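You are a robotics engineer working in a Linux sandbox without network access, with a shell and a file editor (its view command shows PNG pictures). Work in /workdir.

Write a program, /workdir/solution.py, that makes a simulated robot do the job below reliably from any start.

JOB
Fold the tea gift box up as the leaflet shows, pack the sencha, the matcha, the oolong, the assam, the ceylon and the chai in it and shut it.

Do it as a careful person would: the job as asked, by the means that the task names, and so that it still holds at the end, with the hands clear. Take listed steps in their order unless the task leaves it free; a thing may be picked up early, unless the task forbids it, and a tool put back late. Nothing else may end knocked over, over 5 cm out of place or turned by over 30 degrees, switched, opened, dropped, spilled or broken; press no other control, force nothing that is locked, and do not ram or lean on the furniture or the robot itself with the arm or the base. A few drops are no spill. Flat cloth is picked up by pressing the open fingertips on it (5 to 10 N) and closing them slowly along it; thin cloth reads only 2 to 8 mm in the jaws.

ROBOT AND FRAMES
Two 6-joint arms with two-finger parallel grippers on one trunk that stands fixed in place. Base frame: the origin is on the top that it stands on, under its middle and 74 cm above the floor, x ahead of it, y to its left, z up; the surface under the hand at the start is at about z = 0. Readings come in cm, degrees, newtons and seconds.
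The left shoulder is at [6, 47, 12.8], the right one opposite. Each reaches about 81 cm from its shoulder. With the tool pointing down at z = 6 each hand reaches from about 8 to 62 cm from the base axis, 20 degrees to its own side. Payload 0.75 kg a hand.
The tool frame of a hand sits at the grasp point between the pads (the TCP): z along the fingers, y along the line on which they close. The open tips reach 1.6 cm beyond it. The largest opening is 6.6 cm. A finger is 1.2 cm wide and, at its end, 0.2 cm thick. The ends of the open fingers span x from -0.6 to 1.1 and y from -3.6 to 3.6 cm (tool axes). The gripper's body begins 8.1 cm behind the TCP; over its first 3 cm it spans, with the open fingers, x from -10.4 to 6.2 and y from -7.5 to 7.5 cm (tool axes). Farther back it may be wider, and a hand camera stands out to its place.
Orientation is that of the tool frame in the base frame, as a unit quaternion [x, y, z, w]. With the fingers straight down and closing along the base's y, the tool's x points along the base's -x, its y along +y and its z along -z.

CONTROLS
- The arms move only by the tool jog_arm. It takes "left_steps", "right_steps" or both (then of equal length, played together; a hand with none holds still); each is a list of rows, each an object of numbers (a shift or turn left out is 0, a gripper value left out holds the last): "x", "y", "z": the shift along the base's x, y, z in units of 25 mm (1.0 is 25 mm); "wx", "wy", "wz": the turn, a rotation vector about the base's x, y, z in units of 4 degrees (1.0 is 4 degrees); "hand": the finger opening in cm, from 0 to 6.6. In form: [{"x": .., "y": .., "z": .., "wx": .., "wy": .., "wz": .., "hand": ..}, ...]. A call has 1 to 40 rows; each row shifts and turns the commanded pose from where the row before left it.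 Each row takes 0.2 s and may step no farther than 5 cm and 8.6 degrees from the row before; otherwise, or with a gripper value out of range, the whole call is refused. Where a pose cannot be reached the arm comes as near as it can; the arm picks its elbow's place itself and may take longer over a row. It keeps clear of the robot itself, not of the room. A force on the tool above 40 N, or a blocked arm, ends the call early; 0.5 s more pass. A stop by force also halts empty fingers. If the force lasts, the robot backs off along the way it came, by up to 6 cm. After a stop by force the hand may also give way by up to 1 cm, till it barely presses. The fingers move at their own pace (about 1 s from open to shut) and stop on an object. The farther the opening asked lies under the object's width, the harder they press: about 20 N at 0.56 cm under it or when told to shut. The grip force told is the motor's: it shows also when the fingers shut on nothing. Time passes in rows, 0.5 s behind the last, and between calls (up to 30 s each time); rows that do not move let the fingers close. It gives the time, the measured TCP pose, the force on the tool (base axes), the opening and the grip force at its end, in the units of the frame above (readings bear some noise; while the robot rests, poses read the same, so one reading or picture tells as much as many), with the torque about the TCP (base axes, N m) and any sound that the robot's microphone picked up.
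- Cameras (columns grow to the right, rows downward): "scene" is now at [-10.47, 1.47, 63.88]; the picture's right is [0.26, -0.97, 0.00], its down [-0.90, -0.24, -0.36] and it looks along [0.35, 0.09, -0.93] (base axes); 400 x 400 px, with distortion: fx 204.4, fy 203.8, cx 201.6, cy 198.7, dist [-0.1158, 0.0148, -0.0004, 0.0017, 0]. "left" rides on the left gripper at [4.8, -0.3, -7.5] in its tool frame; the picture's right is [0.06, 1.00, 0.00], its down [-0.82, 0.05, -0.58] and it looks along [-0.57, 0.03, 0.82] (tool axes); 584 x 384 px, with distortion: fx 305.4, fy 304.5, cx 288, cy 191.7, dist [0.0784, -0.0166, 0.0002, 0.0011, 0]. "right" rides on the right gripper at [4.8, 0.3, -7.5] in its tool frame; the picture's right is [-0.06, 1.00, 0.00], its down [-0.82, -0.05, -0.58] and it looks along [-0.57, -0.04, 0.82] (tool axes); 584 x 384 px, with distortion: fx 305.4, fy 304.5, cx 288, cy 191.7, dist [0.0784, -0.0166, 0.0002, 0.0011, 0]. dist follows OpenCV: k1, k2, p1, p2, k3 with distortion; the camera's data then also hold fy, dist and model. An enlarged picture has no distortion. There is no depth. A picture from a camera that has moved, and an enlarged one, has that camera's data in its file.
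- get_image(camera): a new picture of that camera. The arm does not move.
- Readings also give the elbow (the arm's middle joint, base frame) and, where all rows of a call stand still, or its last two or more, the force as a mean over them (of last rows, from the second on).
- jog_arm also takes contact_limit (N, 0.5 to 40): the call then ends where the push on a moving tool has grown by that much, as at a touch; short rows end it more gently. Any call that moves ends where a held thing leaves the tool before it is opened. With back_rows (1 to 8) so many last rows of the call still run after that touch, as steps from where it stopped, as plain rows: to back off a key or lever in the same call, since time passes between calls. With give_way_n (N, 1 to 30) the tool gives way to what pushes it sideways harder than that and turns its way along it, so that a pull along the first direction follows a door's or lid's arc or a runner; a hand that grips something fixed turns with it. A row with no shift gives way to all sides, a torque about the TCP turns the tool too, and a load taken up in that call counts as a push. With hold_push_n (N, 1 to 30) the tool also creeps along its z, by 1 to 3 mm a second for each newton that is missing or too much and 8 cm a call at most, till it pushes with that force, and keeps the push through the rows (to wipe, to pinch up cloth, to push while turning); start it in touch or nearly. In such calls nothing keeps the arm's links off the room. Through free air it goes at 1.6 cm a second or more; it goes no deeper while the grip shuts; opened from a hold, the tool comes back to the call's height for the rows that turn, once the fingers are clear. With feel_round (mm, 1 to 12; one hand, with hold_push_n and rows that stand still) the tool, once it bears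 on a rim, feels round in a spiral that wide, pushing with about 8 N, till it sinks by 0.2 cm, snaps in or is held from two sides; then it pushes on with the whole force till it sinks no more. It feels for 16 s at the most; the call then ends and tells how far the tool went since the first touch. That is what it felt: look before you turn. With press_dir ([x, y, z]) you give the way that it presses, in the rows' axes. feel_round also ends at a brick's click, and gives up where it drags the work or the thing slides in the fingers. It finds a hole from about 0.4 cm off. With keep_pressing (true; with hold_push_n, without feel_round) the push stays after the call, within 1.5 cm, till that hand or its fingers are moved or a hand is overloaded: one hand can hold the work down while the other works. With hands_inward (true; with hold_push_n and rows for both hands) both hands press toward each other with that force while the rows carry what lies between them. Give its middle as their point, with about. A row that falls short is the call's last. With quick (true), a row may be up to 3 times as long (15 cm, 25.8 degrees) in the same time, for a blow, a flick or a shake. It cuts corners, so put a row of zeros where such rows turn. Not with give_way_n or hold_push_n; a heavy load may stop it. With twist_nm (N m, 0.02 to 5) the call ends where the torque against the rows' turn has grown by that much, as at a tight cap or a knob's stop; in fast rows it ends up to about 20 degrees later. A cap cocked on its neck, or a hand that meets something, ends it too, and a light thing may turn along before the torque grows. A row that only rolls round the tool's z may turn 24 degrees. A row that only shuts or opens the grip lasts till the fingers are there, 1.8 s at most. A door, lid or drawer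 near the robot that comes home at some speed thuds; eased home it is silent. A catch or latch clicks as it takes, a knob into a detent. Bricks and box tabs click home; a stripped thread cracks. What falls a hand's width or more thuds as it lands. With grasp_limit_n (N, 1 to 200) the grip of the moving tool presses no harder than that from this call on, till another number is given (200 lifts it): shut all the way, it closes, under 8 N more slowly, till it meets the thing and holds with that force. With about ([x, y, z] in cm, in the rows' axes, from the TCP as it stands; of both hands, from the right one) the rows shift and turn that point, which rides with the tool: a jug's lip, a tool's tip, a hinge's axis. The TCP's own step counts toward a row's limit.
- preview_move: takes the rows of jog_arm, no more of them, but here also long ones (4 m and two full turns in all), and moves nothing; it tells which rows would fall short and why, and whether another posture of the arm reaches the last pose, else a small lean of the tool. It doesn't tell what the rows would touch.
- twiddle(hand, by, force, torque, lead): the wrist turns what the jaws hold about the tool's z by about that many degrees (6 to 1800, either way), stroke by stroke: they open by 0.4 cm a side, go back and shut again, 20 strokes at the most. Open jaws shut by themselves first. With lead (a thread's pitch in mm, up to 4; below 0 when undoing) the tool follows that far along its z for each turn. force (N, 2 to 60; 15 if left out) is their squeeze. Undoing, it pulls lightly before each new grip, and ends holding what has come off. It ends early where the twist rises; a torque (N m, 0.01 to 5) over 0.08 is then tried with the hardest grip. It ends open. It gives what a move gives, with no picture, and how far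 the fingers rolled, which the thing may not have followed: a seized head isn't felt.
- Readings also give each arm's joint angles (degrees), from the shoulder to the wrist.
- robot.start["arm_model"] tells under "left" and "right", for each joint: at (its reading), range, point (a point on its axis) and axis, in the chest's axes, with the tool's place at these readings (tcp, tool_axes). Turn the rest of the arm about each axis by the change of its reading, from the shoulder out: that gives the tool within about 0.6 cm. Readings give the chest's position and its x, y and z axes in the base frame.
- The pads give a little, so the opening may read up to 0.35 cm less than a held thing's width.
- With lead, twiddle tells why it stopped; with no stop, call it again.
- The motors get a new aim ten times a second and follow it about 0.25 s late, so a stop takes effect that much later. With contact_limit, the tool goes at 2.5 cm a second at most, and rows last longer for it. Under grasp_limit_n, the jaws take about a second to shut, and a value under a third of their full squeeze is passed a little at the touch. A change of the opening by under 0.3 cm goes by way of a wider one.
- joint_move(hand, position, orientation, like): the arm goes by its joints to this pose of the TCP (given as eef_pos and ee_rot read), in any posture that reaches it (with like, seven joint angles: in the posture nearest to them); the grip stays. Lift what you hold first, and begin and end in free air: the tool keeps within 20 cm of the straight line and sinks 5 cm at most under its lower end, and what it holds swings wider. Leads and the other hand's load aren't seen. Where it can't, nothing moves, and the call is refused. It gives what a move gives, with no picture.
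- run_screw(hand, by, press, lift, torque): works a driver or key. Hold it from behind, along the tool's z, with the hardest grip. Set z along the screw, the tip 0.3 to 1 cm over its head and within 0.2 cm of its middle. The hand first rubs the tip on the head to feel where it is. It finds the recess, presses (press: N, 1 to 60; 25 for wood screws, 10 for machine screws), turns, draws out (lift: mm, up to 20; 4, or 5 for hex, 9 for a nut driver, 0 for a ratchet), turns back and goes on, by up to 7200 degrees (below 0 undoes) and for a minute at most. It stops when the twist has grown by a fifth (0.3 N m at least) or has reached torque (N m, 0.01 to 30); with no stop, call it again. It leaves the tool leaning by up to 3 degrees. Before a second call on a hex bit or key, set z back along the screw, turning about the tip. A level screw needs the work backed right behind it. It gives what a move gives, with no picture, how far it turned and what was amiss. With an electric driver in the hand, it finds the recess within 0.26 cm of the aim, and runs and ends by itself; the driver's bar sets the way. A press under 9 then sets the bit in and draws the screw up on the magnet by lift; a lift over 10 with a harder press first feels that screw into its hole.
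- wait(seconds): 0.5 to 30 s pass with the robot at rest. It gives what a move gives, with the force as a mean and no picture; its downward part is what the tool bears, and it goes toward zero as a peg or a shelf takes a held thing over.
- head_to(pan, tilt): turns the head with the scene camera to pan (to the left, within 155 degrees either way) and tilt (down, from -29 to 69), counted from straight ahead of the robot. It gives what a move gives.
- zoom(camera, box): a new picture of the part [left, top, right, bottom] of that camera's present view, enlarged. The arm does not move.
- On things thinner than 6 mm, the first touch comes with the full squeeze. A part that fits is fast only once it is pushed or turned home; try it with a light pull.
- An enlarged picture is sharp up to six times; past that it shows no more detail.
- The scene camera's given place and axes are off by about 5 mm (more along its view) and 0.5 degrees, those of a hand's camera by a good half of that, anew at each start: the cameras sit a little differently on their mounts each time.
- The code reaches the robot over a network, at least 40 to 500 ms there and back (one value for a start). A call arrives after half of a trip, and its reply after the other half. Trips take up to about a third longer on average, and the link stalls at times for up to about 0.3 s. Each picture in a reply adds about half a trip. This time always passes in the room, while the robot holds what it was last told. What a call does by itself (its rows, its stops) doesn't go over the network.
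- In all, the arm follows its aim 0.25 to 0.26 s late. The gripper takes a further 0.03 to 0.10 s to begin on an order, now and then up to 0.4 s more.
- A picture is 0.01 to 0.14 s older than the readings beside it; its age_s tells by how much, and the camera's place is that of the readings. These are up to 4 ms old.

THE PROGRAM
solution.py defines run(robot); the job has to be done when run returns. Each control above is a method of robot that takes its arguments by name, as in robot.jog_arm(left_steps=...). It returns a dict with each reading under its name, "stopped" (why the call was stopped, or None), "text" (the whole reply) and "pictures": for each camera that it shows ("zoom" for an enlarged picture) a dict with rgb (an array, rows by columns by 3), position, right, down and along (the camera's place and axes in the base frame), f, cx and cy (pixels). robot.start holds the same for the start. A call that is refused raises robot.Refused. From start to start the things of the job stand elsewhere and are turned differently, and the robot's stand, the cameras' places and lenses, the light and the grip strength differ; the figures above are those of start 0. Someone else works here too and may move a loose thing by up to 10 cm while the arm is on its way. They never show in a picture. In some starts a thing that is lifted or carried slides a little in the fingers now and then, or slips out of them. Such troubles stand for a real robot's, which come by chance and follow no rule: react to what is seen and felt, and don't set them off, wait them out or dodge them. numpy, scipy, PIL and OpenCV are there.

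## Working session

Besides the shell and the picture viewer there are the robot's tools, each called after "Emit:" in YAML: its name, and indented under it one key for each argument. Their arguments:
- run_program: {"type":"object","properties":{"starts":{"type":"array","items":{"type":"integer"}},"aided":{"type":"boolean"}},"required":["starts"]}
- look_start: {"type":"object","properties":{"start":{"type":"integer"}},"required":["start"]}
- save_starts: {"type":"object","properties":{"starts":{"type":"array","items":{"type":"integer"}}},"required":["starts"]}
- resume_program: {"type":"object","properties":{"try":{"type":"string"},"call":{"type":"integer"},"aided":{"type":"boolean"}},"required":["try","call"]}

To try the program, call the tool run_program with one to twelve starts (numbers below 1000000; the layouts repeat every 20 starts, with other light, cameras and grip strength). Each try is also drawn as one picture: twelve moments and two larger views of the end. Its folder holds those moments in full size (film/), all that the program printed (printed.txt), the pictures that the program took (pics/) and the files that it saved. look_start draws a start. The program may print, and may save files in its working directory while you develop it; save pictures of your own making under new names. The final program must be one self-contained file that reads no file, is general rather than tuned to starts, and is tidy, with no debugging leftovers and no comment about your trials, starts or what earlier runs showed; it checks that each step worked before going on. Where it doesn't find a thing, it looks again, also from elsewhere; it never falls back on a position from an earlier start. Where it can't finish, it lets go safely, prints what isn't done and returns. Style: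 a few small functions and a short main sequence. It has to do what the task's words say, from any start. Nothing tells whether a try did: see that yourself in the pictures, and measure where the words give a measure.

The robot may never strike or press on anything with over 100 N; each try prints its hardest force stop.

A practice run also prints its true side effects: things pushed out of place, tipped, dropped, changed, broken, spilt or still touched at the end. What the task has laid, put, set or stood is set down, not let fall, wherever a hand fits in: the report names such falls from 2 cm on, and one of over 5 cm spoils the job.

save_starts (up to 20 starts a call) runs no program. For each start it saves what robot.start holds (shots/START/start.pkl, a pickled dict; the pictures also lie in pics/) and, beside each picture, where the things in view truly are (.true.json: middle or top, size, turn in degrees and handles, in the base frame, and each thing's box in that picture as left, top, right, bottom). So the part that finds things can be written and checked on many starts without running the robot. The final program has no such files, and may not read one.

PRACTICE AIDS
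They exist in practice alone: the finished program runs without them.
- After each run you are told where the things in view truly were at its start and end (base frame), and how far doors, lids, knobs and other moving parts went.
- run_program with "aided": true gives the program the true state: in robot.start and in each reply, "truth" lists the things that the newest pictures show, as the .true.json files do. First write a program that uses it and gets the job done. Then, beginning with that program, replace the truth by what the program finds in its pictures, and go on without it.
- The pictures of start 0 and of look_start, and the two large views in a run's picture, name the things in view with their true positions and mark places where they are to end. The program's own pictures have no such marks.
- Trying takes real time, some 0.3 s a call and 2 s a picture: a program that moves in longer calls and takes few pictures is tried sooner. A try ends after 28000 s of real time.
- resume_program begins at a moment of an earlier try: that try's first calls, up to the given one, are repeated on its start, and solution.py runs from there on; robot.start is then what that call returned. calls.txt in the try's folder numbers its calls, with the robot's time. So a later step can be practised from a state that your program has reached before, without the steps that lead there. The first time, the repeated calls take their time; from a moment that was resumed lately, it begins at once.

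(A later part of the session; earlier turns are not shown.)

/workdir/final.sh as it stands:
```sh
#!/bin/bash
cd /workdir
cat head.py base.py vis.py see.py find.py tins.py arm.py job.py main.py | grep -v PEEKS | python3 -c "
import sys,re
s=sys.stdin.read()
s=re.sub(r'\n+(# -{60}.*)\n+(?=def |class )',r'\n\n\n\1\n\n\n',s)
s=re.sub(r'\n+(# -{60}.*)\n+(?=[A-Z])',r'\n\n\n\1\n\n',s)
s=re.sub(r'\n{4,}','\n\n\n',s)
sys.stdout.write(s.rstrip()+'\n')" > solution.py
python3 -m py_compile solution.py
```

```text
truly, parts that move: tea gift box left back ear turns from 90 (shut) to 0 (open) degrees: 0 at the start, -29.1 to 94.1 on the way, 90.6 at the end; tea gift box left lid wing turns from 90 (shut) to 0 (open) degrees: 0 at the start, 0 to 152.5 on the way, 87.6 at the end; tea gift box left side turns from 90 (shut) to 0 (open) degrees: -0 at the start, -0 to 147.1 on the way, 89.6 at the end; tea gift box right side turns from 90 (shut) to 0 (open) degrees: -0 at the start, -0 to 140.5 on the way, 89.6 at the end; tea gift box left front ear turns from 90 (shut) to 0 (open) degrees: -0 at the start, -29.1 to 115.3 on the way, 89.6 at the end; tea gift box right front ear turns from 90 (shut) to 0 (open) degrees: -0 at the start, -12.7 to 104.7 on the way, 89.6 at the end; tea gift box right back ear turns from 90 (shut) to 0 (open) degrees: 0 at the start, -12.6 to 95.6 on the way, 90.6 at the end; tea gift box front wall turns from 90 (shut) to 0 (open) degrees: -0 at the start, -0 to 90.5 on the way, 89.4 at the end
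The box is folded, packed and shut.

start 103: the program ran to its end; ended at 612 s after 281 calls; force stops 0; side effects: none; picture: runs/076_start103/film.png
truly, at the start (base frame, cm): tea gift box middle [16.7, 10.5, 0.2], turned -98.0 degrees; sencha middle [2.3, 25.8, 1.0], turned -123.0 degrees; tea gift box inside top [16.9, 10.5, 0.3], turned -98.0 degrees; matcha middle [7.5, -11.5, 1.0], turned -82.0 degrees; oolong middle [14.7, 29.8, 1.0], turned -76.0 degrees; assam middle [13.6, -12.5, 1.0], turned -77.0 degrees; ceylon middle [22.4, 29.1, 1.0], turned -108.0 degrees; chai middle [23.2, -11.6, 1.0], turned -100.0 degrees; orange t-shirt middle [41.0, 52.3, 2.2], its own corners (two of the hem, then the upper outer ends) [[38.7, 57.3, 0.3], [41.6, 51.9, 0.2], [34.8, 49.1, 0.1], [52.5, 56.7, 0.2]], the middle of its top edge [44.5, 47.8, 0.2], 22% lying open; tea gift box left back ear middle [27.0, 19.6, 0.2], turned to 0.0 degrees (shut 90.0, open 0.0); tea gift box left side middle [18.2, 20.8, 0.2], turned to -0.0 degrees (shut 90.0, open 0.0); tea gift box left front ear middle [9.1, 22.1, 0.2], turned to -0.0 degrees (shut 90.0, open 0.0); tea gift box left lid wing middle [35.5, 17.3, 0.2], turned to 0.0 degrees (shut 90.0, open 0.0); tea gift box back wall middle [25.5, 9.3, 0.2], turned to 0.0 degrees (shut 90.0, open 0.0); tea gift box lid middle [33.9, 8.1, 0.2], turned to 0.0 degrees (shut 90.0, open 0.0); tea gift box front wall middle [7.9, 11.8, 0.2], turned to -0.0 degrees (shut 90.0, open 0.0)
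truly, at the end (base frame, cm): tea gift box middle [14.3, 9.7, 0.2], turned -95.0 degrees; tea gift box inside top [14.4, 9.6, 0.3], turned -95.0 degrees; tea gift box left side middle [15.0, 17.8, 2.4], turned to 89.7 degrees (shut 90.0, open 0.0); tea gift box left lid wing middle [15.4, 17.2, 2.7], turned to 94.4 degrees (shut 90.0, open 0.0); tea gift box left back ear middle [21.1, 14.7, 2.4], turned to 89.7 degrees (shut 90.0, open 0.0); orange t-shirt middle [41.0, 52.3, 2.2], its own corners (two of the hem, then the upper outer ends) [[38.7, 57.3, 0.3], [41.6, 51.9, 0.2], [34.8, 49.1, 0.1], [52.5, 56.7, 0.2]], the middle of its top edge [44.5, 47.8, 0.2], 22% lying open; tea gift box back wall middle [21.0, 9.1, 2.4], turned to 87.4 degrees (shut 90.0, open 0.0); tea gift box lid middle [15.0, 9.6, 4.4], turned to 95.3 degrees (shut 90.0, open 0.0); tea gift box right back ear middle [20.1, 3.5, 2.4], turned to 89.7 degrees (shut 90.0, open 0.0); tea gift box right side middle [13.6, 1.5, 2.4], turned to 89.7 degrees (shut 90.0, open 0.0); tea gift box right lid wing middle [14.1, 2.1, 2.7], turned to 95.8 degrees (shut 90.0, open 0.0); tea gift box wall top middle [7.9, 10.2, 4.7], turned to 86.8 degrees (shut 90.0, open 0.0); tea gift box lid flap middle [8.8, 10.1, 2.3], turned to 84.3 degrees (shut 90.0, open 0.0); tea gift box inner wall middle [8.3, 10.2, 2.5], turned to 92.3 degrees (shut 90.0, open 0.0); tea gift box front wall middle [7.6, 10.2, 2.4], turned to 89.4 degrees (shut 90.0, open 0.0); teal shorts middle [16.4, 70.5, 1.8], its own corners (two of the hem, then the upper outer ends) [[10.8, 71.4, 0.1], [20.5, 72.1, 0.1], [27.8, 71.3, 0.2], [20.8, 67.9, 0.1]], the middle of its top edge [28.2, 65.2, 0.6], 41% lying open
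truly, parts that move: tea gift box left back ear turns from 90 (shut) to 0 (open) degrees: 0 at the start, -24.1 to 93.1 on the way, 89.7 at the end; tea gift box left side turns from 90 (shut) to 0 (open) degrees: -0 at the start, -0 to 144.8 on the way, 89.7 at the end; tea gift box left front ear turns from 90 (shut) to 0 (open) degrees: -0 at the start, -24.1 to 114.9 on the way, 89.6 at the end; tea gift box left lid wing turns from 90 (shut) to 0 (open) degrees: 0 at the start, 0 to 170 on the way, 94.4 at the end; tea gift box back wall turns from 90 (shut) to 0 (open) degrees: 0 at the start, -3.4 to 90.6 on the way, 87.4 at the end; tea gift box lid turns from 90 (shut) to 0 (open) degrees: 0 at the start, -0.4 to 95.3 on the way, 95.3 at the end; tea gift box front wall turns from 90 (shut) to 0 (open) degrees: -0 at the start, -0 to 90.5 on the way, 89.4 at the end; tea gift box right side turns from 90 (shut) to 0 (open) degrees: -0 at the start, -0 to 142.2 on the way, 89.7 at the end
The box is folded, packed and shut.

start 104: the program ran to its end; ended at 650 s after 287 calls; force stops 0; side effects: none; picture: runs/076_start104/film.png
truly, at the start (base frame, cm): tea gift box middle [17.0, 12.6, 0.2], turned -99.0 degrees; sencha middle [3.3, 30.6, 1.0], turned -120.0 degrees; tea gift box inside top [17.2, 12.6, 0.3], turned -99.0 degrees; matcha middle [4.3, -11.2, 1.0], turned -93.0 degrees; oolong middle [14.0, 30.2, 1.0], turned -107.0 degrees; assam middle [11.0, -11.3, 1.0], turned -81.0 degrees; ceylon middle [22.3, 29.3, 1.0], turned -107.0 degrees; chai middle [19.3, -9.5, 1.0], turned -67.0 degrees; orange t-shirt middle [41.0, 52.3, 2.2], its own corners (two of the hem, then the upper outer ends) [[38.7, 57.3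, 0.3], [41.6, 51.9, 0.2], [34.8, 49.1, 0.1], [52.5, 56.7, 0.2]], the middle of its top edge [44.5, 47.8, 0.2], 22% lying open; tea gift box left back ear middle [27.4, 21.5, 0.2], turned to 0.0 degrees (shut 90.0, open 0.0); tea gift box left lid wing middle [35.9, 19.1, 0.2], turned to 0.0 degrees (shut 90.0, open 0.0); teal shorts middle [16.4, 70.5, 1.8], its own corners (two of the hem, then the upper outer ends) [[10.8, 71.4, 0.1], [20.5, 72.1, 0.1], [27.8, 71.3, 0.2], [20.8, 67.9, 0.1]], the middle of its top edge [28.2, 65.2, 0.6], 41% lying open; tea gift box left side middle [18.7, 22.9, 0.2], turned to -0.0 degrees (shut 90.0, open 0.0); tea gift box left front ear middle [9.6, 24.4, 0.2], turned to -0.0 degrees (shut 90.0, open 0.0); tea gift box back wall middle [25.8, 11.2, 0.2], turned to 0.0 degrees (shut 90.0, open 0.0); tea gift box lid middle [34.1, 9.8, 0.2], turned to 0.0 degrees (shut 90.0, open 0.0)
truly, at the end (base frame, cm): tea gift box middle [14.3, 10.3, 0.2], turned -96.0 degrees; tea gift box inside top [14.5, 10.3, 0.3], turned -96.0 degrees; tea gift box left side middle [15.2, 18.4, 2.4], turned to 89.7 degrees (shut 90.0, open 0.0); tea gift box left lid wing middle [15.6, 17.9, 2.7], turned to 89.2 degrees (shut 90.0, open 0.0); tea gift box left back ear middle [21.2, 15.2, 2.4], turned to 90.0 degrees (shut 90.0, open 0.0); orange t-shirt middle [41.0, 52.3, 2.2], its own corners (two of the hem, then the upper outer ends) [[38.7, 57.3, 0.3], [41.6, 51.9, 0.2], [34.8, 49.1, 0.1], [52.5, 56.7, 0.2]], the middle of its top edge [44.5, 47.8, 0.2], 22% lying open; tea gift box back wall middle [21.1, 9.6, 2.4], turned to 87.4 degrees (shut 90.0, open 0.0); tea gift box lid middle [15.0, 10.2, 4.4], turned to 94.8 degrees (shut 90.0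, open 0.0); tea gift box wall top middle [8.0, 11.0, 4.7], turned to 86.7 degrees (shut 90.0, open 0.0); tea gift box lid flap middle [8.8, 10.9, 2.4], turned to 84.8 degrees (shut 90.0, open 0.0); tea gift box inner wall middle [8.4, 10.9, 2.5], turned to 92.4 degrees (shut 90.0, open 0.0); tea gift box front wall middle [7.7, 11.0, 2.4], turned to 89.4 degrees (shut 90.0, open 0.0); tea gift box right back ear middle [20.0, 4.1, 2.4], turned to 90.1 degrees (shut 90.0, open 0.0); tea gift box right side middle [13.5, 2.2, 2.4], turned to 89.7 degrees (shut 90.0, open 0.0); tea gift box right lid wing middle [14.0, 2.6, 2.7], turned to 90.7 degrees (shut 90.0, open 0.0); box leaflet middle [53.4, 8.7, 13.3], turned -98.0 degrees
truly, parts that move: tea gift box left back ear turns from 90 (shut) to 0 (open) degrees: 0 at the start, -37.2 to 94.1 on the way, 90 at the end; tea gift box left lid wing turns from 90 (shut) to 0 (open) degrees: 0 at the start, 0 to 160.5 on the way, 89.2 at the end; tea gift box left side turns from 90 (shut) to 0 (open) degrees: -0 at the start, -0 to 148.5 on the way, 89.7 at the end; tea gift box left front ear turns from 90 (shut) to 0 (open) degrees: -0 at the start, -35.5 to 114.6 on the way, 89.6 at the end; tea gift box back wall turns from 90 (shut) to 0 (open) degrees: 0 at the start, -3.5 to 90.7 on the way, 87.4 at the end; tea gift box lid turns from 90 (shut) to 0 (open) degrees: 0 at the start, -0.4 to 94.8 on the way, 94.8 at the end; tea gift box right side turns from 90 (shut) to 0 (open) degrees: -0 at the start, -0 to 143.3 on the way, 89.7 at the end; tea gift box right front ear turns from 90 (shut) to 0 (open) degrees: -0 at the start, -19.7 to 115.8 on the way, 89.6 at the end
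The box is folded, packed and shut.

start 105: the program ran to its end; ended at 596 s after 280 calls; force stops 0; side effects: none; picture: runs/076_start105/film.png
truly, at the start (base frame, cm): tea gift box middle [16.5, 7.5, 0.2], turned -92.0 degrees; sencha middle [4.4, 29.5, 1.0], turned -81.0 degrees; tea gift box inside top [16.7, 7.5, 0.3], turned -92.0 degrees; matcha middle [6.1, -16.0, 1.0], turned -83.0 degrees; oolong middle [11.8, 29.3, 1.0], turned -83.0 degrees; assam middle [13.6, -16.3, 1.0], turned -69.0 degrees; ceylon middle [22.0, 29.3, 1.0], turned -86.0 degrees; chai middle [24.0, -9.5, 1.0], turned -85.0 degrees; tea gift box right back ear middle [25.0, -3.2, 0.2], turned to 0.0 degrees (shut 90.0, open 0.0); tea gift box right lid wing middle [33.7, -2.5, 0.2], turned to 0.0 degrees (shut 90.0, open 0.0); tea gift box back wall middle [25.4, 7.2, 0.2], turned to 0.0 degrees (shut 90.0, open 0.0); tea gift box lid middle [33.8, 6.9, 0.2], turned to 0.0 degrees (shut 90.0, open 0.0); tea gift box right side middle [16.1, -2.9, 0.2], turned to -0.0 degrees (shut 90.0, open 0.0); tea gift box lid flap middle [41.7, 6.6, 0.2], turned to -0.1 degrees (shut 90.0, open 0.0); box leaflet middle [52.6, 6.2, 13.4], turned -92.0 degrees; tea gift box left lid wing middle [34.4, 16.2, 0.2], turned to 0.0 degrees (shut 90.0, open 0.0)
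truly, at the end (base frame, cm): tea gift box middle [15.5, 10.7, 0.2], turned -96.0 degrees; tea gift box inside top [15.7, 10.6, 0.3], turned -96.0 degrees; tea gift box left side middle [16.3, 18.8, 2.4], turned to 89.2 degrees (shut 90.0, open 0.0); tea gift box left lid wing middle [16.6, 18.1, 2.9], turned to 96.0 degrees (shut 90.0, open 0.0); orange t-shirt middle [41.0, 52.4, 2.2], its own corners (two of the hem, then the upper outer ends) [[38.6, 57.4, 0.3], [41.6, 51.9, 0.2], [34.8, 49.1, 0.1], [52.5, 56.7, 0.2]], the middle of its top edge [44.5, 47.8, 0.2], 22% lying open; tea gift box back wall middle [22.2, 10.0, 2.4], turned to 88.5 degrees (shut 90.0, open 0.0); tea gift box lid middle [16.1, 10.6, 4.6], turned to 92.4 degrees (shut 90.0, open 0.0); tea gift box wall top middle [9.2, 11.3, 4.7], turned to 85.3 degrees (shut 90.0, open 0.0); tea gift box lid flap middle [10.0, 11.2, 2.7], turned to 87.5 degrees (shut 90.0, open 0.0); tea gift box inner wall middle [9.6, 11.3, 2.5], turned to 93.8 degrees (shut 90.0, open 0.0); tea gift box front wall middle [8.8, 11.3, 2.4], turned to 89.4 degrees (shut 90.0, open 0.0); tea gift box right side middle [14.7, 2.5, 2.4], turned to 89.2 degrees (shut 90.0, open 0.0); tea gift box right back ear middle [21.2, 4.4, 2.4], turned to 89.8 degrees (shut 90.0, open 0.0); tea gift box right lid wing middle [15.1, 3.2, 2.9], turned to 96.8 degrees (shut 90.0, open 0.0); teal shorts middle [16.3, 70.5, 1.8], its own corners (two of the hem, then the upper outer ends) [[10.8, 71.4, 0.1], [20.4, 72.1, 0.1], [27.8, 71.3, 0.2], [20.8, 67.9, 0.1]], the middle of its top edge [28.2, 65.2, 0.6], 41% lying open; box leaflet middle [52.7, 6.8, 13.3], turned -92.0 degrees
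truly, parts that move: tea gift box right back ear turns from 90 (shut) to 0 (open) degrees: 0 at the start, -17.2 to 94.4 on the way, 89.8 at the end; tea gift box right lid wing turns from 90 (shut) to 0 (open) degrees: 0 at the start, 0 to 172 on the way, 96.8 at the end; tea gift box back wall turns from 90 (shut) to 0 (open) degrees: 0 at the start, -1.2 to 90.7 on the way, 88.5 at the end; tea gift box lid turns from 90 (shut) to 0 (open) degrees: 0 at the start, -0.7 to 92.4 on the way, 92.4 at the end; tea gift box right side turns from 90 (shut) to 0 (open) degrees: -0 at the start, -0 to 142.4 on the way, 89.2 at the end; tea gift box lid flap turns from 90 (shut) to 0 (open) degrees: -0.1 at the start, -0.1 to 123.6 on the way, 87.5 at the end; tea gift box left lid wing turns from 90 (shut) to 0 (open) degrees: 0 at the start, 0 to 172 on the way, 96 at the end; tea gift box left side turns from 90 (shut) to 0 (open) degrees: -0 at the start, -0 to 146 on the way, 89.2 at the end
The box is folded, packed and shut.

start 106: the program ran to its end; ended at 625 s after 288 calls; force stops 0; side effects: none; picture: runs/076_start106/film.png
truly, at the start (base frame, cm): tea gift box middle [16.9, 10.7, 0.2], turned -95.0 degrees; sencha middle [3.0, 26.8, 1.0], turned -63.0 degrees; tea gift box inside top [17.1, 10.7, 0.3], turned -95.0 degrees; matcha middle [3.5, -14.9, 1.0], turned -103.0 degrees; oolong middle [11.7, 28.1, 1.0], turned -81.0 degrees; assam middle [12.5, -12.1, 1.0], turned -74.0 degrees; ceylon middle [19.5, 28.7, 1.0], turned -100.0 degrees; chai middle [23.7, -11.3, 1.0], turned -108.0 degrees; orange t-shirt middle [41.0, 52.3, 2.2], its own corners (two of the hem, then the upper outer ends) [[38.7, 57.3, 0.3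], [41.6, 51.9, 0.2], [34.8, 49.1, 0.1], [52.5, 56.7, 0.2]], the middle of its top edge [44.5, 47.8, 0.2], 22% lying open; tea gift box left back ear middle [26.7, 20.3, 0.2], turned to 0.0 degrees (shut 90.0, open 0.0); tea gift box left lid wing middle [35.3, 18.5, 0.2], turned to 0.0 degrees (shut 90.0, open 0.0); tea gift box left side middle [17.8, 21.1, 0.2], turned to -0.0 degrees (shut 90.0, open 0.0); tea gift box lid middle [34.2, 9.2, 0.2], turned to 0.0 degrees (shut 90.0, open 0.0); tea gift box back wall middle [25.8, 9.9, 0.2], turned to 0.0 degrees (shut 90.0, open 0.0); tea gift box left front ear middle [8.7, 21.9, 0.2], turned to -0.0 degrees (shut 90.0, open 0.0); tea gift box lid flap middle [42.1, 8.5, 0.2], turned to -0.1 degrees (shut 90.0, open 0.0)
truly, at the end (base frame, cm): tea gift box middle [13.8, 10.3, 0.2], turned -95.0 degrees; tea gift box inside top [14.0, 10.3, 0.3], turned -95.0 degrees; tea gift box left side middle [14.5, 18.4, 2.4], turned to 89.7 degrees (shut 90.0, open 0.0); tea gift box left lid wing middle [15.0, 17.9, 2.7], turned to 90.5 degrees (shut 90.0, open 0.0); tea gift box back wall middle [20.5, 9.7, 2.4], turned to 87.4 degrees (shut 90.0, open 0.0); orange t-shirt middle [41.0, 52.3, 2.2], its own corners (two of the hem, then the upper outer ends) [[38.7, 57.3, 0.3], [41.6, 51.9, 0.2], [34.8, 49.1, 0.1], [52.5, 56.7, 0.2]], the middle of its top edge [44.5, 47.8, 0.2], 22% lying open; tea gift box lid middle [14.5, 10.3, 4.4], turned to 95.1 degrees (shut 90.0, open 0.0); tea gift box wall top middle [7.5, 10.9, 4.7], turned to 85.6 degrees (shut 90.0, open 0.0); tea gift box lid flap middle [8.3, 10.8, 2.3], turned to 84.5 degrees (shut 90.0, open 0.0); tea gift box inner wall middle [7.8, 10.8, 2.5], turned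 to 93.5 degrees (shut 90.0, open 0.0); tea gift box front wall middle [7.1, 10.9, 2.4], turned to 89.4 degrees (shut 90.0, open 0.0); tea gift box right back ear middle [19.6, 4.2, 2.4], turned to 89.4 degrees (shut 90.0, open 0.0); tea gift box right side middle [13.1, 2.2, 2.4], turned to 89.7 degrees (shut 90.0, open 0.0); tea gift box right lid wing middle [13.6, 2.8, 2.7], turned to 95.6 degrees (shut 90.0, open 0.0); box leaflet middle [53.0, 9.6, 13.3], turned -96.0 degrees; teal shorts middle [16.4, 70.5, 1.8], its own corners (two of the hem, then the upper outer ends) [[10.8, 71.4, 0.1], [20.5, 72.1, 0.1], [27.8, 71.3, 0.2], [20.8, 67.9, 0.1]], the middle of its top edge [28.2, 65.2, 0.6], 41% lying open
truly, parts that move: tea gift box left back ear turns from 90 (shut) to 0 (open) degrees: 0 at the start, -28.8 to 93.9 on the way, 89.8 at the end; tea gift box left lid wing turns from 90 (shut) to 0 (open) degrees: 0 at the start, 0 to 162.4 on the way, 90.5 at the end; tea gift box left side turns from 90 (shut) to 0 (open) degrees: -0 at the start, -0 to 146.4 on the way, 89.7 at the end; tea gift box lid turns from 90 (shut) to 0 (open) degrees: 0 at the start, -0.5 to 95.1 on the way, 95.1 at the end; tea gift box back wall turns from 90 (shut) to 0 (open) degrees: 0 at the start, -2.3 to 90.6 on the way, 87.4 at the end; tea gift box left front ear turns from 90 (shut) to 0 (open) degrees: -0 at the start, -27.9 to 114.7 on the way, 89.6 at the end; tea gift box lid flap turns from 90 (shut) to 0 (open) degrees: -0.1 at the start, -0.3 to 112.5 on the way, 84.5 at the end; tea gift box right side turns from 90 (shut) to 0 (open) degrees: -0 at the start, -0 to 140.8 on the way, 89.7 at the end
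The box is folded, packed and shut.

start 107: the program ran to its end; ended at 625 s after 289 calls; force stops 0; side effects: none; picture: runs/076_start107/film.png
truly, at the start (base frame, cm): tea gift box middle [16.6, 5.7, 0.2], turned -84.0 degrees; sencha middle [3.3, 27.6, 1.0], turned -98.0 degrees; tea gift box inside top [16.8, 5.7, 0.3], turned -84.0 degrees; matcha middle [5.9, -13.3, 1.0], turned -79.0 degrees; oolong middle [10.5, 30.5, 1.0], turned -99.0 degrees; assam middle [14.9, -16.3, 1.0], turned -77.0 degrees; ceylon middle [24.3, 30.0, 1.0], turned -110.0 degrees; chai middle [23.1, -14.2, 1.0], turned -89.0 degrees; tea gift box right lid wing middle [35.1, -1.8, 0.2], turned to 0.0 degrees (shut 90.0, open 0.0); tea gift box right back ear middle [26.5, -3.7, 0.2], turned to 0.0 degrees (shut 90.0, open 0.0); tea gift box lid middle [33.9, 7.5, 0.2], turned to 0.0 degrees (shut 90.0, open 0.0); tea gift box lid flap middle [41.8, 8.4, 0.2], turned to -0.1 degrees (shut 90.0, open 0.0); tea gift box back wall middle [25.5, 6.6, 0.2], turned to 0.0 degrees (shut 90.0, open 0.0); box leaflet middle [52.6, 9.5, 13.4], turned -84.0 degrees; orange t-shirt middle [41.0, 52.4, 2.2], its own corners (two of the hem, then the upper outer ends) [[38.6, 57.4, 0.3], [41.6, 51.9, 0.2], [34.8, 49.1, 0.1], [52.5, 56.7, 0.2]], the middle of its top edge [44.5, 47.8, 0.2], 22% lying open; tea gift box right side middle [17.7, -4.7, 0.2], turned to -0.0 degrees (shut 90.0, open 0.0)
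truly, at the end (base frame, cm): tea gift box middle [12.5, 9.2, 0.2], turned -96.0 degrees; tea gift box inside top [12.7, 9.2, 0.3], turned -96.0 degrees; tea gift box left side middle [13.4, 17.3, 2.4], turned to 89.7 degrees (shut 90.0, open 0.0); tea gift box left lid wing middle [13.8, 16.8, 2.7], turned to 91.2 degrees (shut 90.0, open 0.0); tea gift box left back ear middle [19.4, 14.1, 2.4], turned to 90.6 degrees (shut 90.0, open 0.0); orange t-shirt middle [41.0, 52.4, 2.2], its own corners (two of the hem, then the upper outer ends) [[38.6, 57.4, 0.3], [41.6, 51.9, 0.2], [34.8, 49.1, 0.1], [52.5, 56.7, 0.2]], the middle of its top edge [44.5, 47.8, 0.2], 22% lying open; tea gift box back wall middle [19.3, 8.5, 2.4], turned to 87.5 degrees (shut 90.0, open 0.0); tea gift box lid middle [13.2, 9.1, 4.4], turned to 94.8 degrees (shut 90.0, open 0.0); tea gift box right back ear middle [18.2, 2.9, 2.4], turned to 90.5 degrees (shut 90.0, open 0.0); tea gift box right side middle [11.7, 1.1, 2.4], turned to 89.7 degrees (shut 90.0, open 0.0); tea gift box right lid wing middle [12.2, 1.6, 2.7], turned to 95.6 degrees (shut 90.0, open 0.0); tea gift box wall top middle [6.2, 9.8, 4.7], turned to 85.7 degrees (shut 90.0, open 0.0); tea gift box lid flap middle [7.1, 9.8, 2.4], turned to 84.9 degrees (shut 90.0, open 0.0); tea gift box inner wall middle [6.6, 9.8, 2.5], turned to 93.3 degrees (shut 90.0, open 0.0); tea gift box front wall middle [5.9, 9.9, 2.4], turned to 89.4 degrees (shut 90.0, open 0.0); box leaflet middle [51.4, 9.9, 13.3], turned -86.0 degrees
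truly, parts that move: tea gift box right lid wing turns from 90 (shut) to 0 (open) degrees: 0 at the start, 0 to 172 on the way, 95.6 at the end; tea gift box right back ear turns from 90 (shut) to 0 (open) degrees: 0 at the start, -21.4 to 94.9 on the way, 90.5 at the end; tea gift box lid turns from 90 (shut) to 0 (open) degrees: 0 at the start, -1.1 to 94.8 on the way, 94.8 at the end; tea gift box lid flap turns from 90 (shut) to 0 (open) degrees: -0.1 at the start, -0.1 to 120.1 on the way, 84.9 at the end; tea gift box back wall turns from 90 (shut) to 0 (open) degrees: 0 at the start, -2.4 to 90.6 on the way, 87.5 at the end; tea gift box right side turns from 90 (shut) to 0 (open) degrees: -0 at the start, -0 to 143.9 on the way, 89.7 at the end; tea gift box right front ear turns from 90 (shut) to 0 (open) degrees: -0 at the start, -21.4 to 115 on the way, 89.6 at the end; tea gift box left side turns from 90 (shut) to 0 (open) degrees: -0 at the start, -0 to 148.5 on the way, 89.7 at the end
The box is folded, packed and shut.

start 108: the program ran to its end; ended at 686 s after 281 calls; force stops 0; side effects: none; picture: runs/076_start108/film.png
truly, at the start (base frame, cm): tea gift box middle [17.1, 5.5, 0.2], turned -86.0 degrees; sencha middle [2.6, 26.2, 1.0], turned -108.0 degrees; tea gift box inside top [17.2, 5.5, 0.3], turned -86.0 degrees; matcha middle [3.7, -11.7, 1.0], turned -113.0 degrees; oolong middle [10.8, 28.7, 1.0], turned -96.0 degrees; assam middle [14.5, -12.0, 1.0], turned -71.0 degrees; ceylon middle [19.0, 29.8, 1.0], turned -54.0 degrees; chai middle [21.1, -15.9, 1.0], turned -88.0 degrees; orange t-shirt middle [41.0, 52.3, 2.2], its own corners (two of the hem, then the upper outer ends) [[38.7, 57.3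, 0.3], [41.6, 51.9, 0.2], [34.8, 49.1, 0.1], [52.5, 56.7, 0.2]], the middle of its top edge [44.5, 47.8, 0.2], 22% lying open; tea gift box left lid wing middle [33.9, 16.2, 0.2], turned to 0.0 degrees (shut 90.0, open 0.0); tea gift box left back ear middle [25.1, 16.5, 0.2], turned to 0.0 degrees (shut 90.0, open 0.0); tea gift box left side middle [16.3, 15.9, 0.2], turned to -0.0 degrees (shut 90.0, open 0.0); box leaflet middle [53.1, 8.2, 13.4], turned -86.0 degrees; tea gift box lid middle [34.3, 6.8, 0.2], turned to 0.0 degrees (shut 90.0, open 0.0); tea gift box back wall middle [26.0, 6.2, 0.2], turned to 0.0 degrees (shut 90.0, open 0.0); tea gift box lid flap middle [42.3, 7.4, 0.2], turned to -0.1 degrees (shut 90.0, open 0.0)
truly, at the end (base frame, cm): tea gift box middle [13.6, 9.5, 0.2], turned -95.0 degrees; tea gift box inside top [13.8, 9.5, 0.3], turned -95.0 degrees; tea gift box left side middle [14.4, 17.6, 2.4], turned to 89.4 degrees (shut 90.0, open 0.0); tea gift box left lid wing middle [14.8, 17.0, 2.8], turned to 93.1 degrees (shut 90.0, open 0.0); tea gift box left back ear middle [20.5, 14.5, 2.4], turned to 89.5 degrees (shut 90.0, open 0.0); orange t-shirt middle [41.0, 52.3, 2.2], its own corners (two of the hem, then the upper outer ends) [[38.7, 57.3, 0.3], [41.6, 51.9, 0.2], [34.8, 49.1, 0.1], [52.5, 56.7, 0.2]], the middle of its top edge [44.5, 47.8, 0.2], 22% lying open; tea gift box back wall middle [20.4, 8.9, 2.4], turned to 87.3 degrees (shut 90.0, open 0.0); tea gift box lid middle [14.3, 9.4, 4.5], turned to 94.0 degrees (shut 90.0, open 0.0); tea gift box right back ear middle [19.4, 3.3, 2.4], turned to 89.5 degrees (shut 90.0, open 0.0); tea gift box right side middle [12.9, 1.4, 2.4], turned to 89.4 degrees (shut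 90.0, open 0.0); tea gift box right lid wing middle [13.4, 2.0, 2.8], turned to 96.3 degrees (shut 90.0, open 0.0); tea gift box wall top middle [7.3, 10.1, 4.7], turned to 86.3 degrees (shut 90.0, open 0.0); tea gift box lid flap middle [8.1, 10.0, 2.5], turned to 85.6 degrees (shut 90.0, open 0.0); tea gift box inner wall middle [7.7, 10.1, 2.5], turned to 92.8 degrees (shut 90.0, open 0.0); tea gift box front wall middle [7.0, 10.1, 2.4], turned to 89.3 degrees (shut 90.0, open 0.0); box leaflet middle [51.5, 9.8, 13.3], turned -90.0 degrees
truly, parts that move: tea gift box left lid wing turns from 90 (shut) to 0 (open) degrees: 0 at the start, 0 to 166.3 on the way, 93.1 at the end; tea gift box left back ear turns from 90 (shut) to 0 (open) degrees: 0 at the start, -27.3 to 94 on the way, 89.5 at the end; tea gift box left side turns from 90 (shut) to 0 (open) degrees: -0 at the start, -0 to 146 on the way, 89.4 at the end; tea gift box lid turns from 90 (shut) to 0 (open) degrees: 0 at the start, -0.3 to 94 on the way, 94 at the end; tea gift box back wall turns from 90 (shut) to 0 (open) degrees: 0 at the start, -3.1 to 90.7 on the way, 87.3 at the end; tea gift box lid flap turns from 90 (shut) to 0 (open) degrees: -0.1 at the start, -0.3 to 113.7 on the way, 85.6 at the end; tea gift box right side turns from 90 (shut) to 0 (open) degrees: -0 at the start, -0 to 141.5 on the way, 89.4 at the end; tea gift box right front ear turns from 90 (shut) to 0 (open) degrees: -0 at the start, -14.8 to 105.1 on the way, 89.6 at the end
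The box is folded, packed and shut.

start 109: the program ran to its end; ended at 597 s after 282 calls; force stops 0; side effects: none; picture: runs/076_start109/film.png
truly, at the start (base frame, cm): tea gift box middle [16.4, 7.4, 0.2], turned -87.0 degrees; sencha middle [3.7, 28.0, 1.0], turned -62.0 degrees; tea gift box inside top [16.6, 7.4, 0.3], turned -87.0 degrees; matcha middle [4.8, -10.9, 1.0], turned -66.0 degrees; oolong middle [12.0, 28.9, 1.0], turned -84.0 degrees; assam middle [11.6, -16.1, 1.0], turned -84.0 degrees; ceylon middle [19.9, 25.7, 1.0], turned -79.0 degrees; chai middle [24.8, -14.8, 1.0], turned -73.0 degrees; orange t-shirt middle [41.0, 52.3, 2.2], its own corners (two of the hem, then the upper outer ends) [[38.7, 57.3, 0.3], [41.6, 51.9, 0.2], [34.8, 49.1, 0.1], [52.5, 56.7, 0.2]], the middle of its top edge [44.5, 47.8, 0.2], 22% lying open; tea gift box left lid wing middle [33.4, 17.8, 0.2], turned to 0.0 degrees (shut 90.0, open 0.0); tea gift box left back ear middle [24.6, 18.3, 0.2], turned to 0.0 degrees (shut 90.0, open 0.0); box leaflet middle [52.5, 9.5, 13.4], turned -87.0 degrees; tea gift box left side middle [15.8, 17.8, 0.2], turned to -0.0 degrees (shut 90.0, open 0.0); tea gift box lid middle [33.7, 8.4, 0.2], turned to 0.0 degrees (shut 90.0, open 0.0); tea gift box lid flap middle [41.6, 8.8, 0.2], turned to -0.1 degrees (shut 90.0, open 0.0); tea gift box back wall middle [25.3, 7.9, 0.2], turned to 0.0 degrees (shut 90.0, open 0.0)
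truly, at the end (base frame, cm): tea gift box middle [12.6, 9.3, 0.2], turned -95.0 degrees; tea gift box inside top [12.8, 9.3, 0.3], turned -95.0 degrees; tea gift box left side middle [13.3, 17.5, 2.4], turned to 89.7 degrees (shut 90.0, open 0.0); tea gift box left lid wing middle [13.7, 16.9, 2.7], turned to 93.6 degrees (shut 90.0, open 0.0); tea gift box left back ear middle [19.4, 14.4, 2.4], turned to 90.0 degrees (shut 90.0, open 0.0); orange t-shirt middle [41.0, 52.3, 2.2], its own corners (two of the hem, then the upper outer ends) [[38.7, 57.3, 0.3], [41.6, 51.9, 0.2], [34.8, 49.1, 0.1], [52.5, 56.7, 0.2]], the middle of its top edge [44.5, 47.8, 0.2], 22% lying open; tea gift box back wall middle [19.4, 8.8, 2.4], turned to 87.4 degrees (shut 90.0, open 0.0); tea gift box lid middle [13.3, 9.3, 4.4], turned to 94.8 degrees (shut 90.0, open 0.0); tea gift box right back ear middle [18.5, 3.2, 2.4], turned to 90.0 degrees (shut 90.0, open 0.0); tea gift box right side middle [12.0, 1.2, 2.4], turned to 89.7 degrees (shut 90.0, open 0.0); tea gift box right lid wing middle [12.5, 1.6, 2.7], turned to 89.0 degrees (shut 90.0, open 0.0); tea gift box wall top middle [6.3, 9.8, 4.7], turned to 85.2 degrees (shut 90.0, open 0.0); tea gift box lid flap middle [7.1, 9.8, 2.4], turned to 84.8 degrees (shut 90.0, open 0.0); tea gift box inner wall middle [6.7, 9.8, 2.5], turned to 93.9 degrees (shut 90.0, open 0.0); tea gift box front wall middle [6.0, 9.9, 2.4], turned to 89.4 degrees (shut 90.0, open 0.0); box leaflet middle [51.3, 11.0, 13.3], turned -90.0 degrees
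truly, parts that move: tea gift box left lid wing turns from 90 (shut) to 0 (open) degrees: 0 at the start, 0 to 169.1 on the way, 93.6 at the end; tea gift box left back ear turns from 90 (shut) to 0 (open) degrees: 0 at the start, -43.7 to 94.5 on the way, 90 at the end; tea gift box left side turns from 90 (shut) to 0 (open) degrees: -0 at the start, -0 to 150.6 on the way, 89.7 at the end; tea gift box lid turns from 90 (shut) to 0 (open) degrees: 0 at the start, -0.4 to 94.8 on the way, 94.8 at the end; tea gift box lid flap turns from 90 (shut) to 0 (open) degrees: -0.1 at the start, -0.1 to 116.6 on the way, 84.8 at the end; tea gift box back wall turns from 90 (shut) to 0 (open) degrees: 0 at the start, -3.8 to 90.6 on the way, 87.4 at the end; tea gift box right side turns from 90 (shut) to 0 (open) degrees: -0 at the start, -0 to 141.4 on the way, 89.7 at the end; tea gift box right front ear turns from 90 (shut) to 0 (open) degrees: -0 at the start, -14.5 to 103.9 on the way, 89.6 at the end
The box is folded, packed and shut.

start 110: the program ran to its end; ended at 615 s after 286 calls; force stops 0; side effects: none; picture: runs/076_start110/film.png
truly, at the start (base frame, cm): tea gift box middle [16.5, 8.0, 0.2], turned -90.0 degrees; sencha middle [5.9, 25.7, 1.0], turned -73.0 degrees; tea gift box inside top [16.7, 8.0, 0.3], turned -90.0 degrees; matcha middle [2.5, -12.1, 1.0], turned -83.0 degrees; oolong middle [15.5, 25.8, 1.0], turned -90.0 degrees; assam middle [12.7, -16.4, 1.0], turned -68.0 degrees; ceylon middle [23.2, 29.3, 1.0], turned -72.0 degrees; chai middle [19.8, -10.7, 1.0], turned -57.0 degrees; orange t-shirt middle [41.0, 52.3, 2.2], its own corners (two of the hem, then the upper outer ends) [[38.7, 57.3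, 0.3], [41.6, 51.9, 0.2], [34.8, 49.1, 0.1], [52.5, 56.7, 0.2]], the middle of its top edge [44.5, 47.8, 0.2], 22% lying open; tea gift box left lid wing middle [34.1, 17.4, 0.2], turned to 0.0 degrees (shut 90.0, open 0.0); tea gift box left back ear middle [25.4, 18.4, 0.2], turned to 0.0 degrees (shut 90.0, open 0.0); box leaflet middle [52.7, 8.0, 13.4], turned -90.0 degrees; teal shorts middle [16.4, 70.5, 1.8], its own corners (two of the hem, then the upper outer ends) [[10.8, 71.4, 0.1], [20.5, 72.1, 0.1], [27.8, 71.3, 0.2], [20.8, 67.9, 0.1]], the middle of its top edge [28.2, 65.2, 0.6], 41% lying open
truly, at the end (base frame, cm): tea gift box middle [14.1, 9.4, 0.2], turned -94.0 degrees; tea gift box inside top [14.3, 9.4, 0.3], turned -94.0 degrees; tea gift box left side middle [14.6, 17.6, 2.4], turned to 89.2 degrees (shut 90.0, open 0.0); tea gift box left lid wing middle [15.0, 16.9, 2.9], turned to 96.5 degrees (shut 90.0, open 0.0); orange t-shirt middle [41.0, 52.3, 2.2], its own corners (two of the hem, then the upper outer ends) [[38.7, 57.3, 0.3], [41.6, 51.9, 0.2], [34.8, 49.1, 0.1], [52.5, 56.7, 0.2]], the middle of its top edge [44.5, 47.8, 0.2], 22% lying open; tea gift box back wall middle [20.9, 9.0, 2.4], turned to 87.3 degrees (shut 90.0, open 0.0); tea gift box lid middle [14.8, 9.3, 4.6], turned to 93.4 degrees (shut 90.0, open 0.0); tea gift box right side middle [13.6, 1.2, 2.4], turned to 89.2 degrees (shut 90.0, open 0.0); tea gift box right back ear middle [20.1, 3.4, 2.4], turned to 89.4 degrees (shut 90.0, open 0.0); tea gift box wall top middle [7.8, 9.8, 4.7], turned to 87.0 degrees (shut 90.0, open 0.0); tea gift box right lid wing middle [14.1, 1.8, 2.9], turned to 95.1 degrees (shut 90.0, open 0.0); tea gift box lid flap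 middle [8.6, 9.7, 2.7], turned to 86.1 degrees (shut 90.0, open 0.0); tea gift box inner wall middle [8.1, 9.8, 2.5], turned to 92.1 degrees (shut 90.0, open 0.0); tea gift box front wall middle [7.4, 9.8, 2.4], turned to 89.3 degrees (shut 90.0, open 0.0); box leaflet middle [51.8, 9.5, 13.3], turned -92.0 degrees; teal shorts middle [16.4, 70.5, 1.8], its own corners (two of the hem, then the upper outer ends) [[10.8, 71.4, 0.1], [20.5, 72.1, 0.1], [27.8, 71.3, 0.2], [20.8, 67.9, 0.1]], the middle of its top edge [28.2, 65.2, 0.6], 41% lying open
truly, parts that move: tea gift box left lid wing turns from 90 (shut) to 0 (open) degrees: 0 at the start, 0 to 172 on the way, 96.5 at the end; tea gift box left back ear turns from 90 (shut) to 0 (open) degrees: 0 at the start, -32.8 to 93.3 on the way, 89.4 at the end; tea gift box right side turns from 90 (shut) to 0 (open) degrees: -0 at the start, -0 to 142.1 on the way, 89.2 at the end; tea gift box left side turns from 90 (shut) to 0 (open) degrees: -0 at the start, -0 to 147.4 on the way, 89.2 at the end; tea gift box left front ear turns from 90 (shut) to 0 (open) degrees: -0 at the start, -30.6 to 115.9 on the way, 89.6 at the end; tea gift box right front ear turns from 90 (shut) to 0 (open) degrees: -0 at the start, -16.6 to 103.1 on the way, 89.6 at the end; tea gift box right back ear turns from 90 (shut) to 0 (open) degrees: 0 at the start, -16.5 to 94.7 on the way, 89.4 at the end; tea gift box front wall turns from 90 (shut) to 0 (open) degrees: -0 at the start, -0 to 90.5 on the way, 89.3 at the end
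The box is folded, packed and shut.

start 111: the program ran to its end; ended at 624 s after 296 calls; force stops 0; side effects: none; picture: runs/076_start111/film.png
truly, at the start (base frame, cm): tea gift box middle [17.5, 3.8, 0.2], turned -98.0 degrees; sencha middle [7.2, 28.4, 1.0], turned -105.0 degrees; tea gift box inside top [17.6, 3.8, 0.3], turned -98.0 degrees; matcha middle [3.5, -15.3, 1.0], turned -119.0 degrees; oolong middle [13.8, 29.3, 1.0], turned -90.0 degrees; assam middle [13.1, -15.5, 1.0], turned -81.0 degrees; ceylon middle [19.6, 28.6, 1.0], turned -100.0 degrees; chai middle [21.5, -15.5, 1.0], turned -62.0 degrees; tea gift box back wall middle [26.3, 2.6, 0.2], turned to 0.0 degrees (shut 90.0, open 0.0); tea gift box lid middle [34.6, 1.4, 0.2], turned to 0.0 degrees (shut 90.0, open 0.0); tea gift box right back ear middle [24.7, -7.7, 0.2], turned to 0.0 degrees (shut 90.0, open 0.0); tea gift box right lid wing middle [33.5, -8.0, 0.2], turned to 0.0 degrees (shut 90.0, open 0.0); tea gift box left back ear middle [27.7, 12.9, 0.2], turned to 0.0 degrees (shut 90.0, open 0.0); tea gift box left lid wing middle [36.2, 10.6, 0.2], turned to 0.0 degrees (shut 90.0, open 0.0); tea gift box lid flap middle [42.5, 0.2, 0.2], turned to -0.1 degrees (shut 90.0, open 0.0); tea gift box right side middle [16.0, -6.5, 0.2], turned to -0.0 degrees (shut 90.0, open 0.0)
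truly, at the end (base frame, cm): tea gift box middle [13.1, 9.1, 0.2], turned -95.0 degrees; tea gift box inside top [13.3, 9.1, 0.3], turned -95.0 degrees; tea gift box left side middle [13.8, 17.3, 2.4], turned to 89.3 degrees (shut 90.0, open 0.0); tea gift box left lid wing middle [14.2, 16.6, 2.9], turned to 95.6 degrees (shut 90.0, open 0.0); tea gift box left back ear middle [19.9, 14.2, 2.4], turned to 89.3 degrees (shut 90.0, open 0.0); orange t-shirt middle [41.0, 52.4, 2.2], its own corners (two of the hem, then the upper outer ends) [[38.6, 57.4, 0.3], [41.6, 51.9, 0.2], [34.8, 49.1, 0.1], [52.5, 56.7, 0.2]], the middle of its top edge [44.5, 47.8, 0.2], 22% lying open; tea gift box back wall middle [19.8, 8.5, 2.4], turned to 87.2 degrees (shut 90.0, open 0.0); tea gift box lid middle [13.8, 9.1, 4.6], turned to 93.2 degrees (shut 90.0, open 0.0); tea gift box wall top middle [6.8, 9.7, 4.7], turned to 86.4 degrees (shut 90.0, open 0.0); tea gift box right back ear middle [18.9, 3.0, 2.4], turned to 89.3 degrees (shut 90.0, open 0.0); tea gift box right side middle [12.4, 1.0, 2.4], turned to 89.3 degrees (shut 90.0, open 0.0); tea gift box lid flap middle [7.6, 9.6, 2.7], turned to 86.3 degrees (shut 90.0, open 0.0); tea gift box right lid wing middle [12.9, 1.6, 2.9], turned to 95.6 degrees (shut 90.0, open 0.0); tea gift box inner wall middle [7.2, 9.7, 2.5], turned to 92.7 degrees (shut 90.0, open 0.0); tea gift box front wall middle [6.4, 9.8, 2.4], turned to 89.3 degrees (shut 90.0, open 0.0); teal shorts middle [16.3, 70.5, 1.8], its own corners (two of the hem, then the upper outer ends) [[10.8, 71.4, 0.1], [20.4, 72.1, 0.1], [27.8, 71.3, 0.2], [20.8, 67.9, 0.1]], the middle of its top edge [28.2, 65.2, 0.6], 41% lying open
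truly, parts that move: tea gift box back wall turns from 90 (shut) to 0 (open) degrees: 0 at the start, -2.5 to 90.6 on the way, 87.2 at the end; tea gift box lid turns from 90 (shut) to 0 (open) degrees: 0 at the start, -0.6 to 93.2 on the way, 93.2 at the end; tea gift box right back ear turns from 90 (shut) to 0 (open) degrees: 0 at the start, -27.5 to 94.4 on the way, 89.3 at the end; tea gift box right lid wing turns from 90 (shut) to 0 (open) degrees: 0 at the start, 0 to 171.5 on the way, 95.6 at the end; tea gift box left back ear turns from 90 (shut) to 0 (open) degrees: 0 at the start, -25.8 to 92.2 on the way, 89.3 at the end; tea gift box left lid wing turns from 90 (shut) to 0 (open) degrees: 0 at the start, 0 to 171.6 on the way, 95.6 at the end; tea gift box lid flap turns from 90 (shut) to 0 (open) degrees: -0.1 at the start, -0.4 to 120.3 on the way, 86.3 at the end; tea gift box right side turns from 90 (shut) to 0 (open) degrees: -0 at the start, -0 to 146.2 on the way, 89.3 at the end
The box is folded, packed and shut.
```

View /workdir/runs/076_start100/film.png

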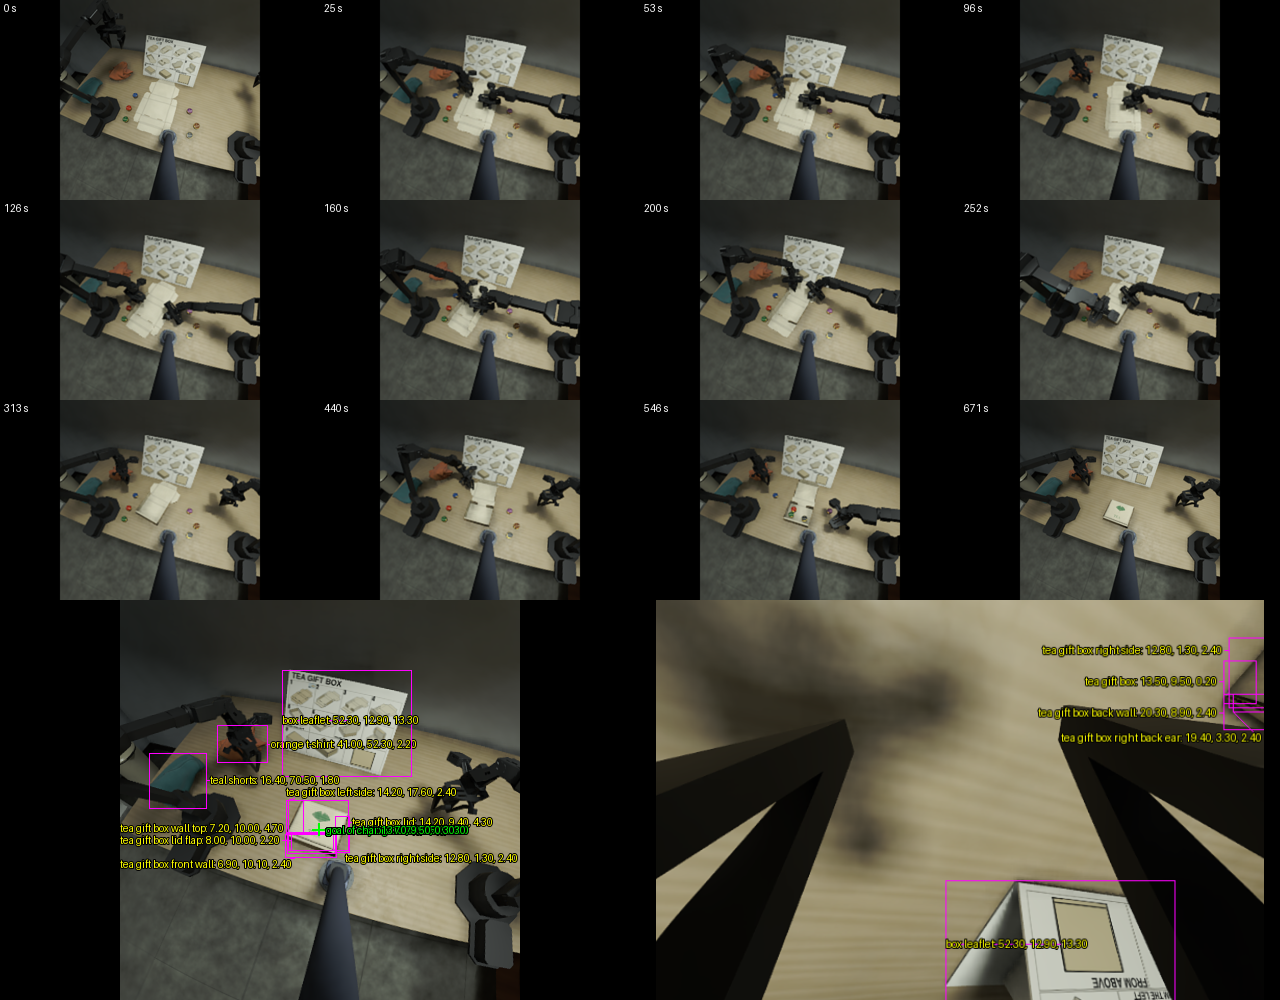

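```bash
cd /workdir; cp solution.py old/final_v076.py; ls runs/076_start100 runs/076_start100/film; ls runs/076_start100/pics | tail -24 | tr '\n' ' '; grep -n -i 'stop\|force' runs/076_start100/calls.txt | head; head -5 runs/076_start100/calls.txt
```

```text
runs/076_start100:
calls.txt
film
film.png
pics
printed.txt
solution.py

runs/076_start100/film:
00_0s.png
01_25s.png
02_53s.png
03_96s.png
04_126s.png
05_160s.png
06_200s.png
07_252s.png
08_313s.png
09_440s.png
10_546s.png
11_671s.png
288_zoom.json 288_zoom.png 292_right.json 292_right.png 303_zoom.json 303_zoom.png 304_zoom.json 304_zoom.png 307_left.json 307_left.png 317_zoom.json 317_zoom.png 318_zoom.json 318_zoom.png 321_right.json 321_right.png 333_zoom.json 333_zoom.png 334_zoom.json 334_zoom.png 358_zoom.json 358_zoom.png 360_left.json 360_left.png 1 4.2 s jog_arm
2 4.3 s zoom
3 6.4 s jog_arm
4 6.6 s get_image
5 7.4 s get_image
```

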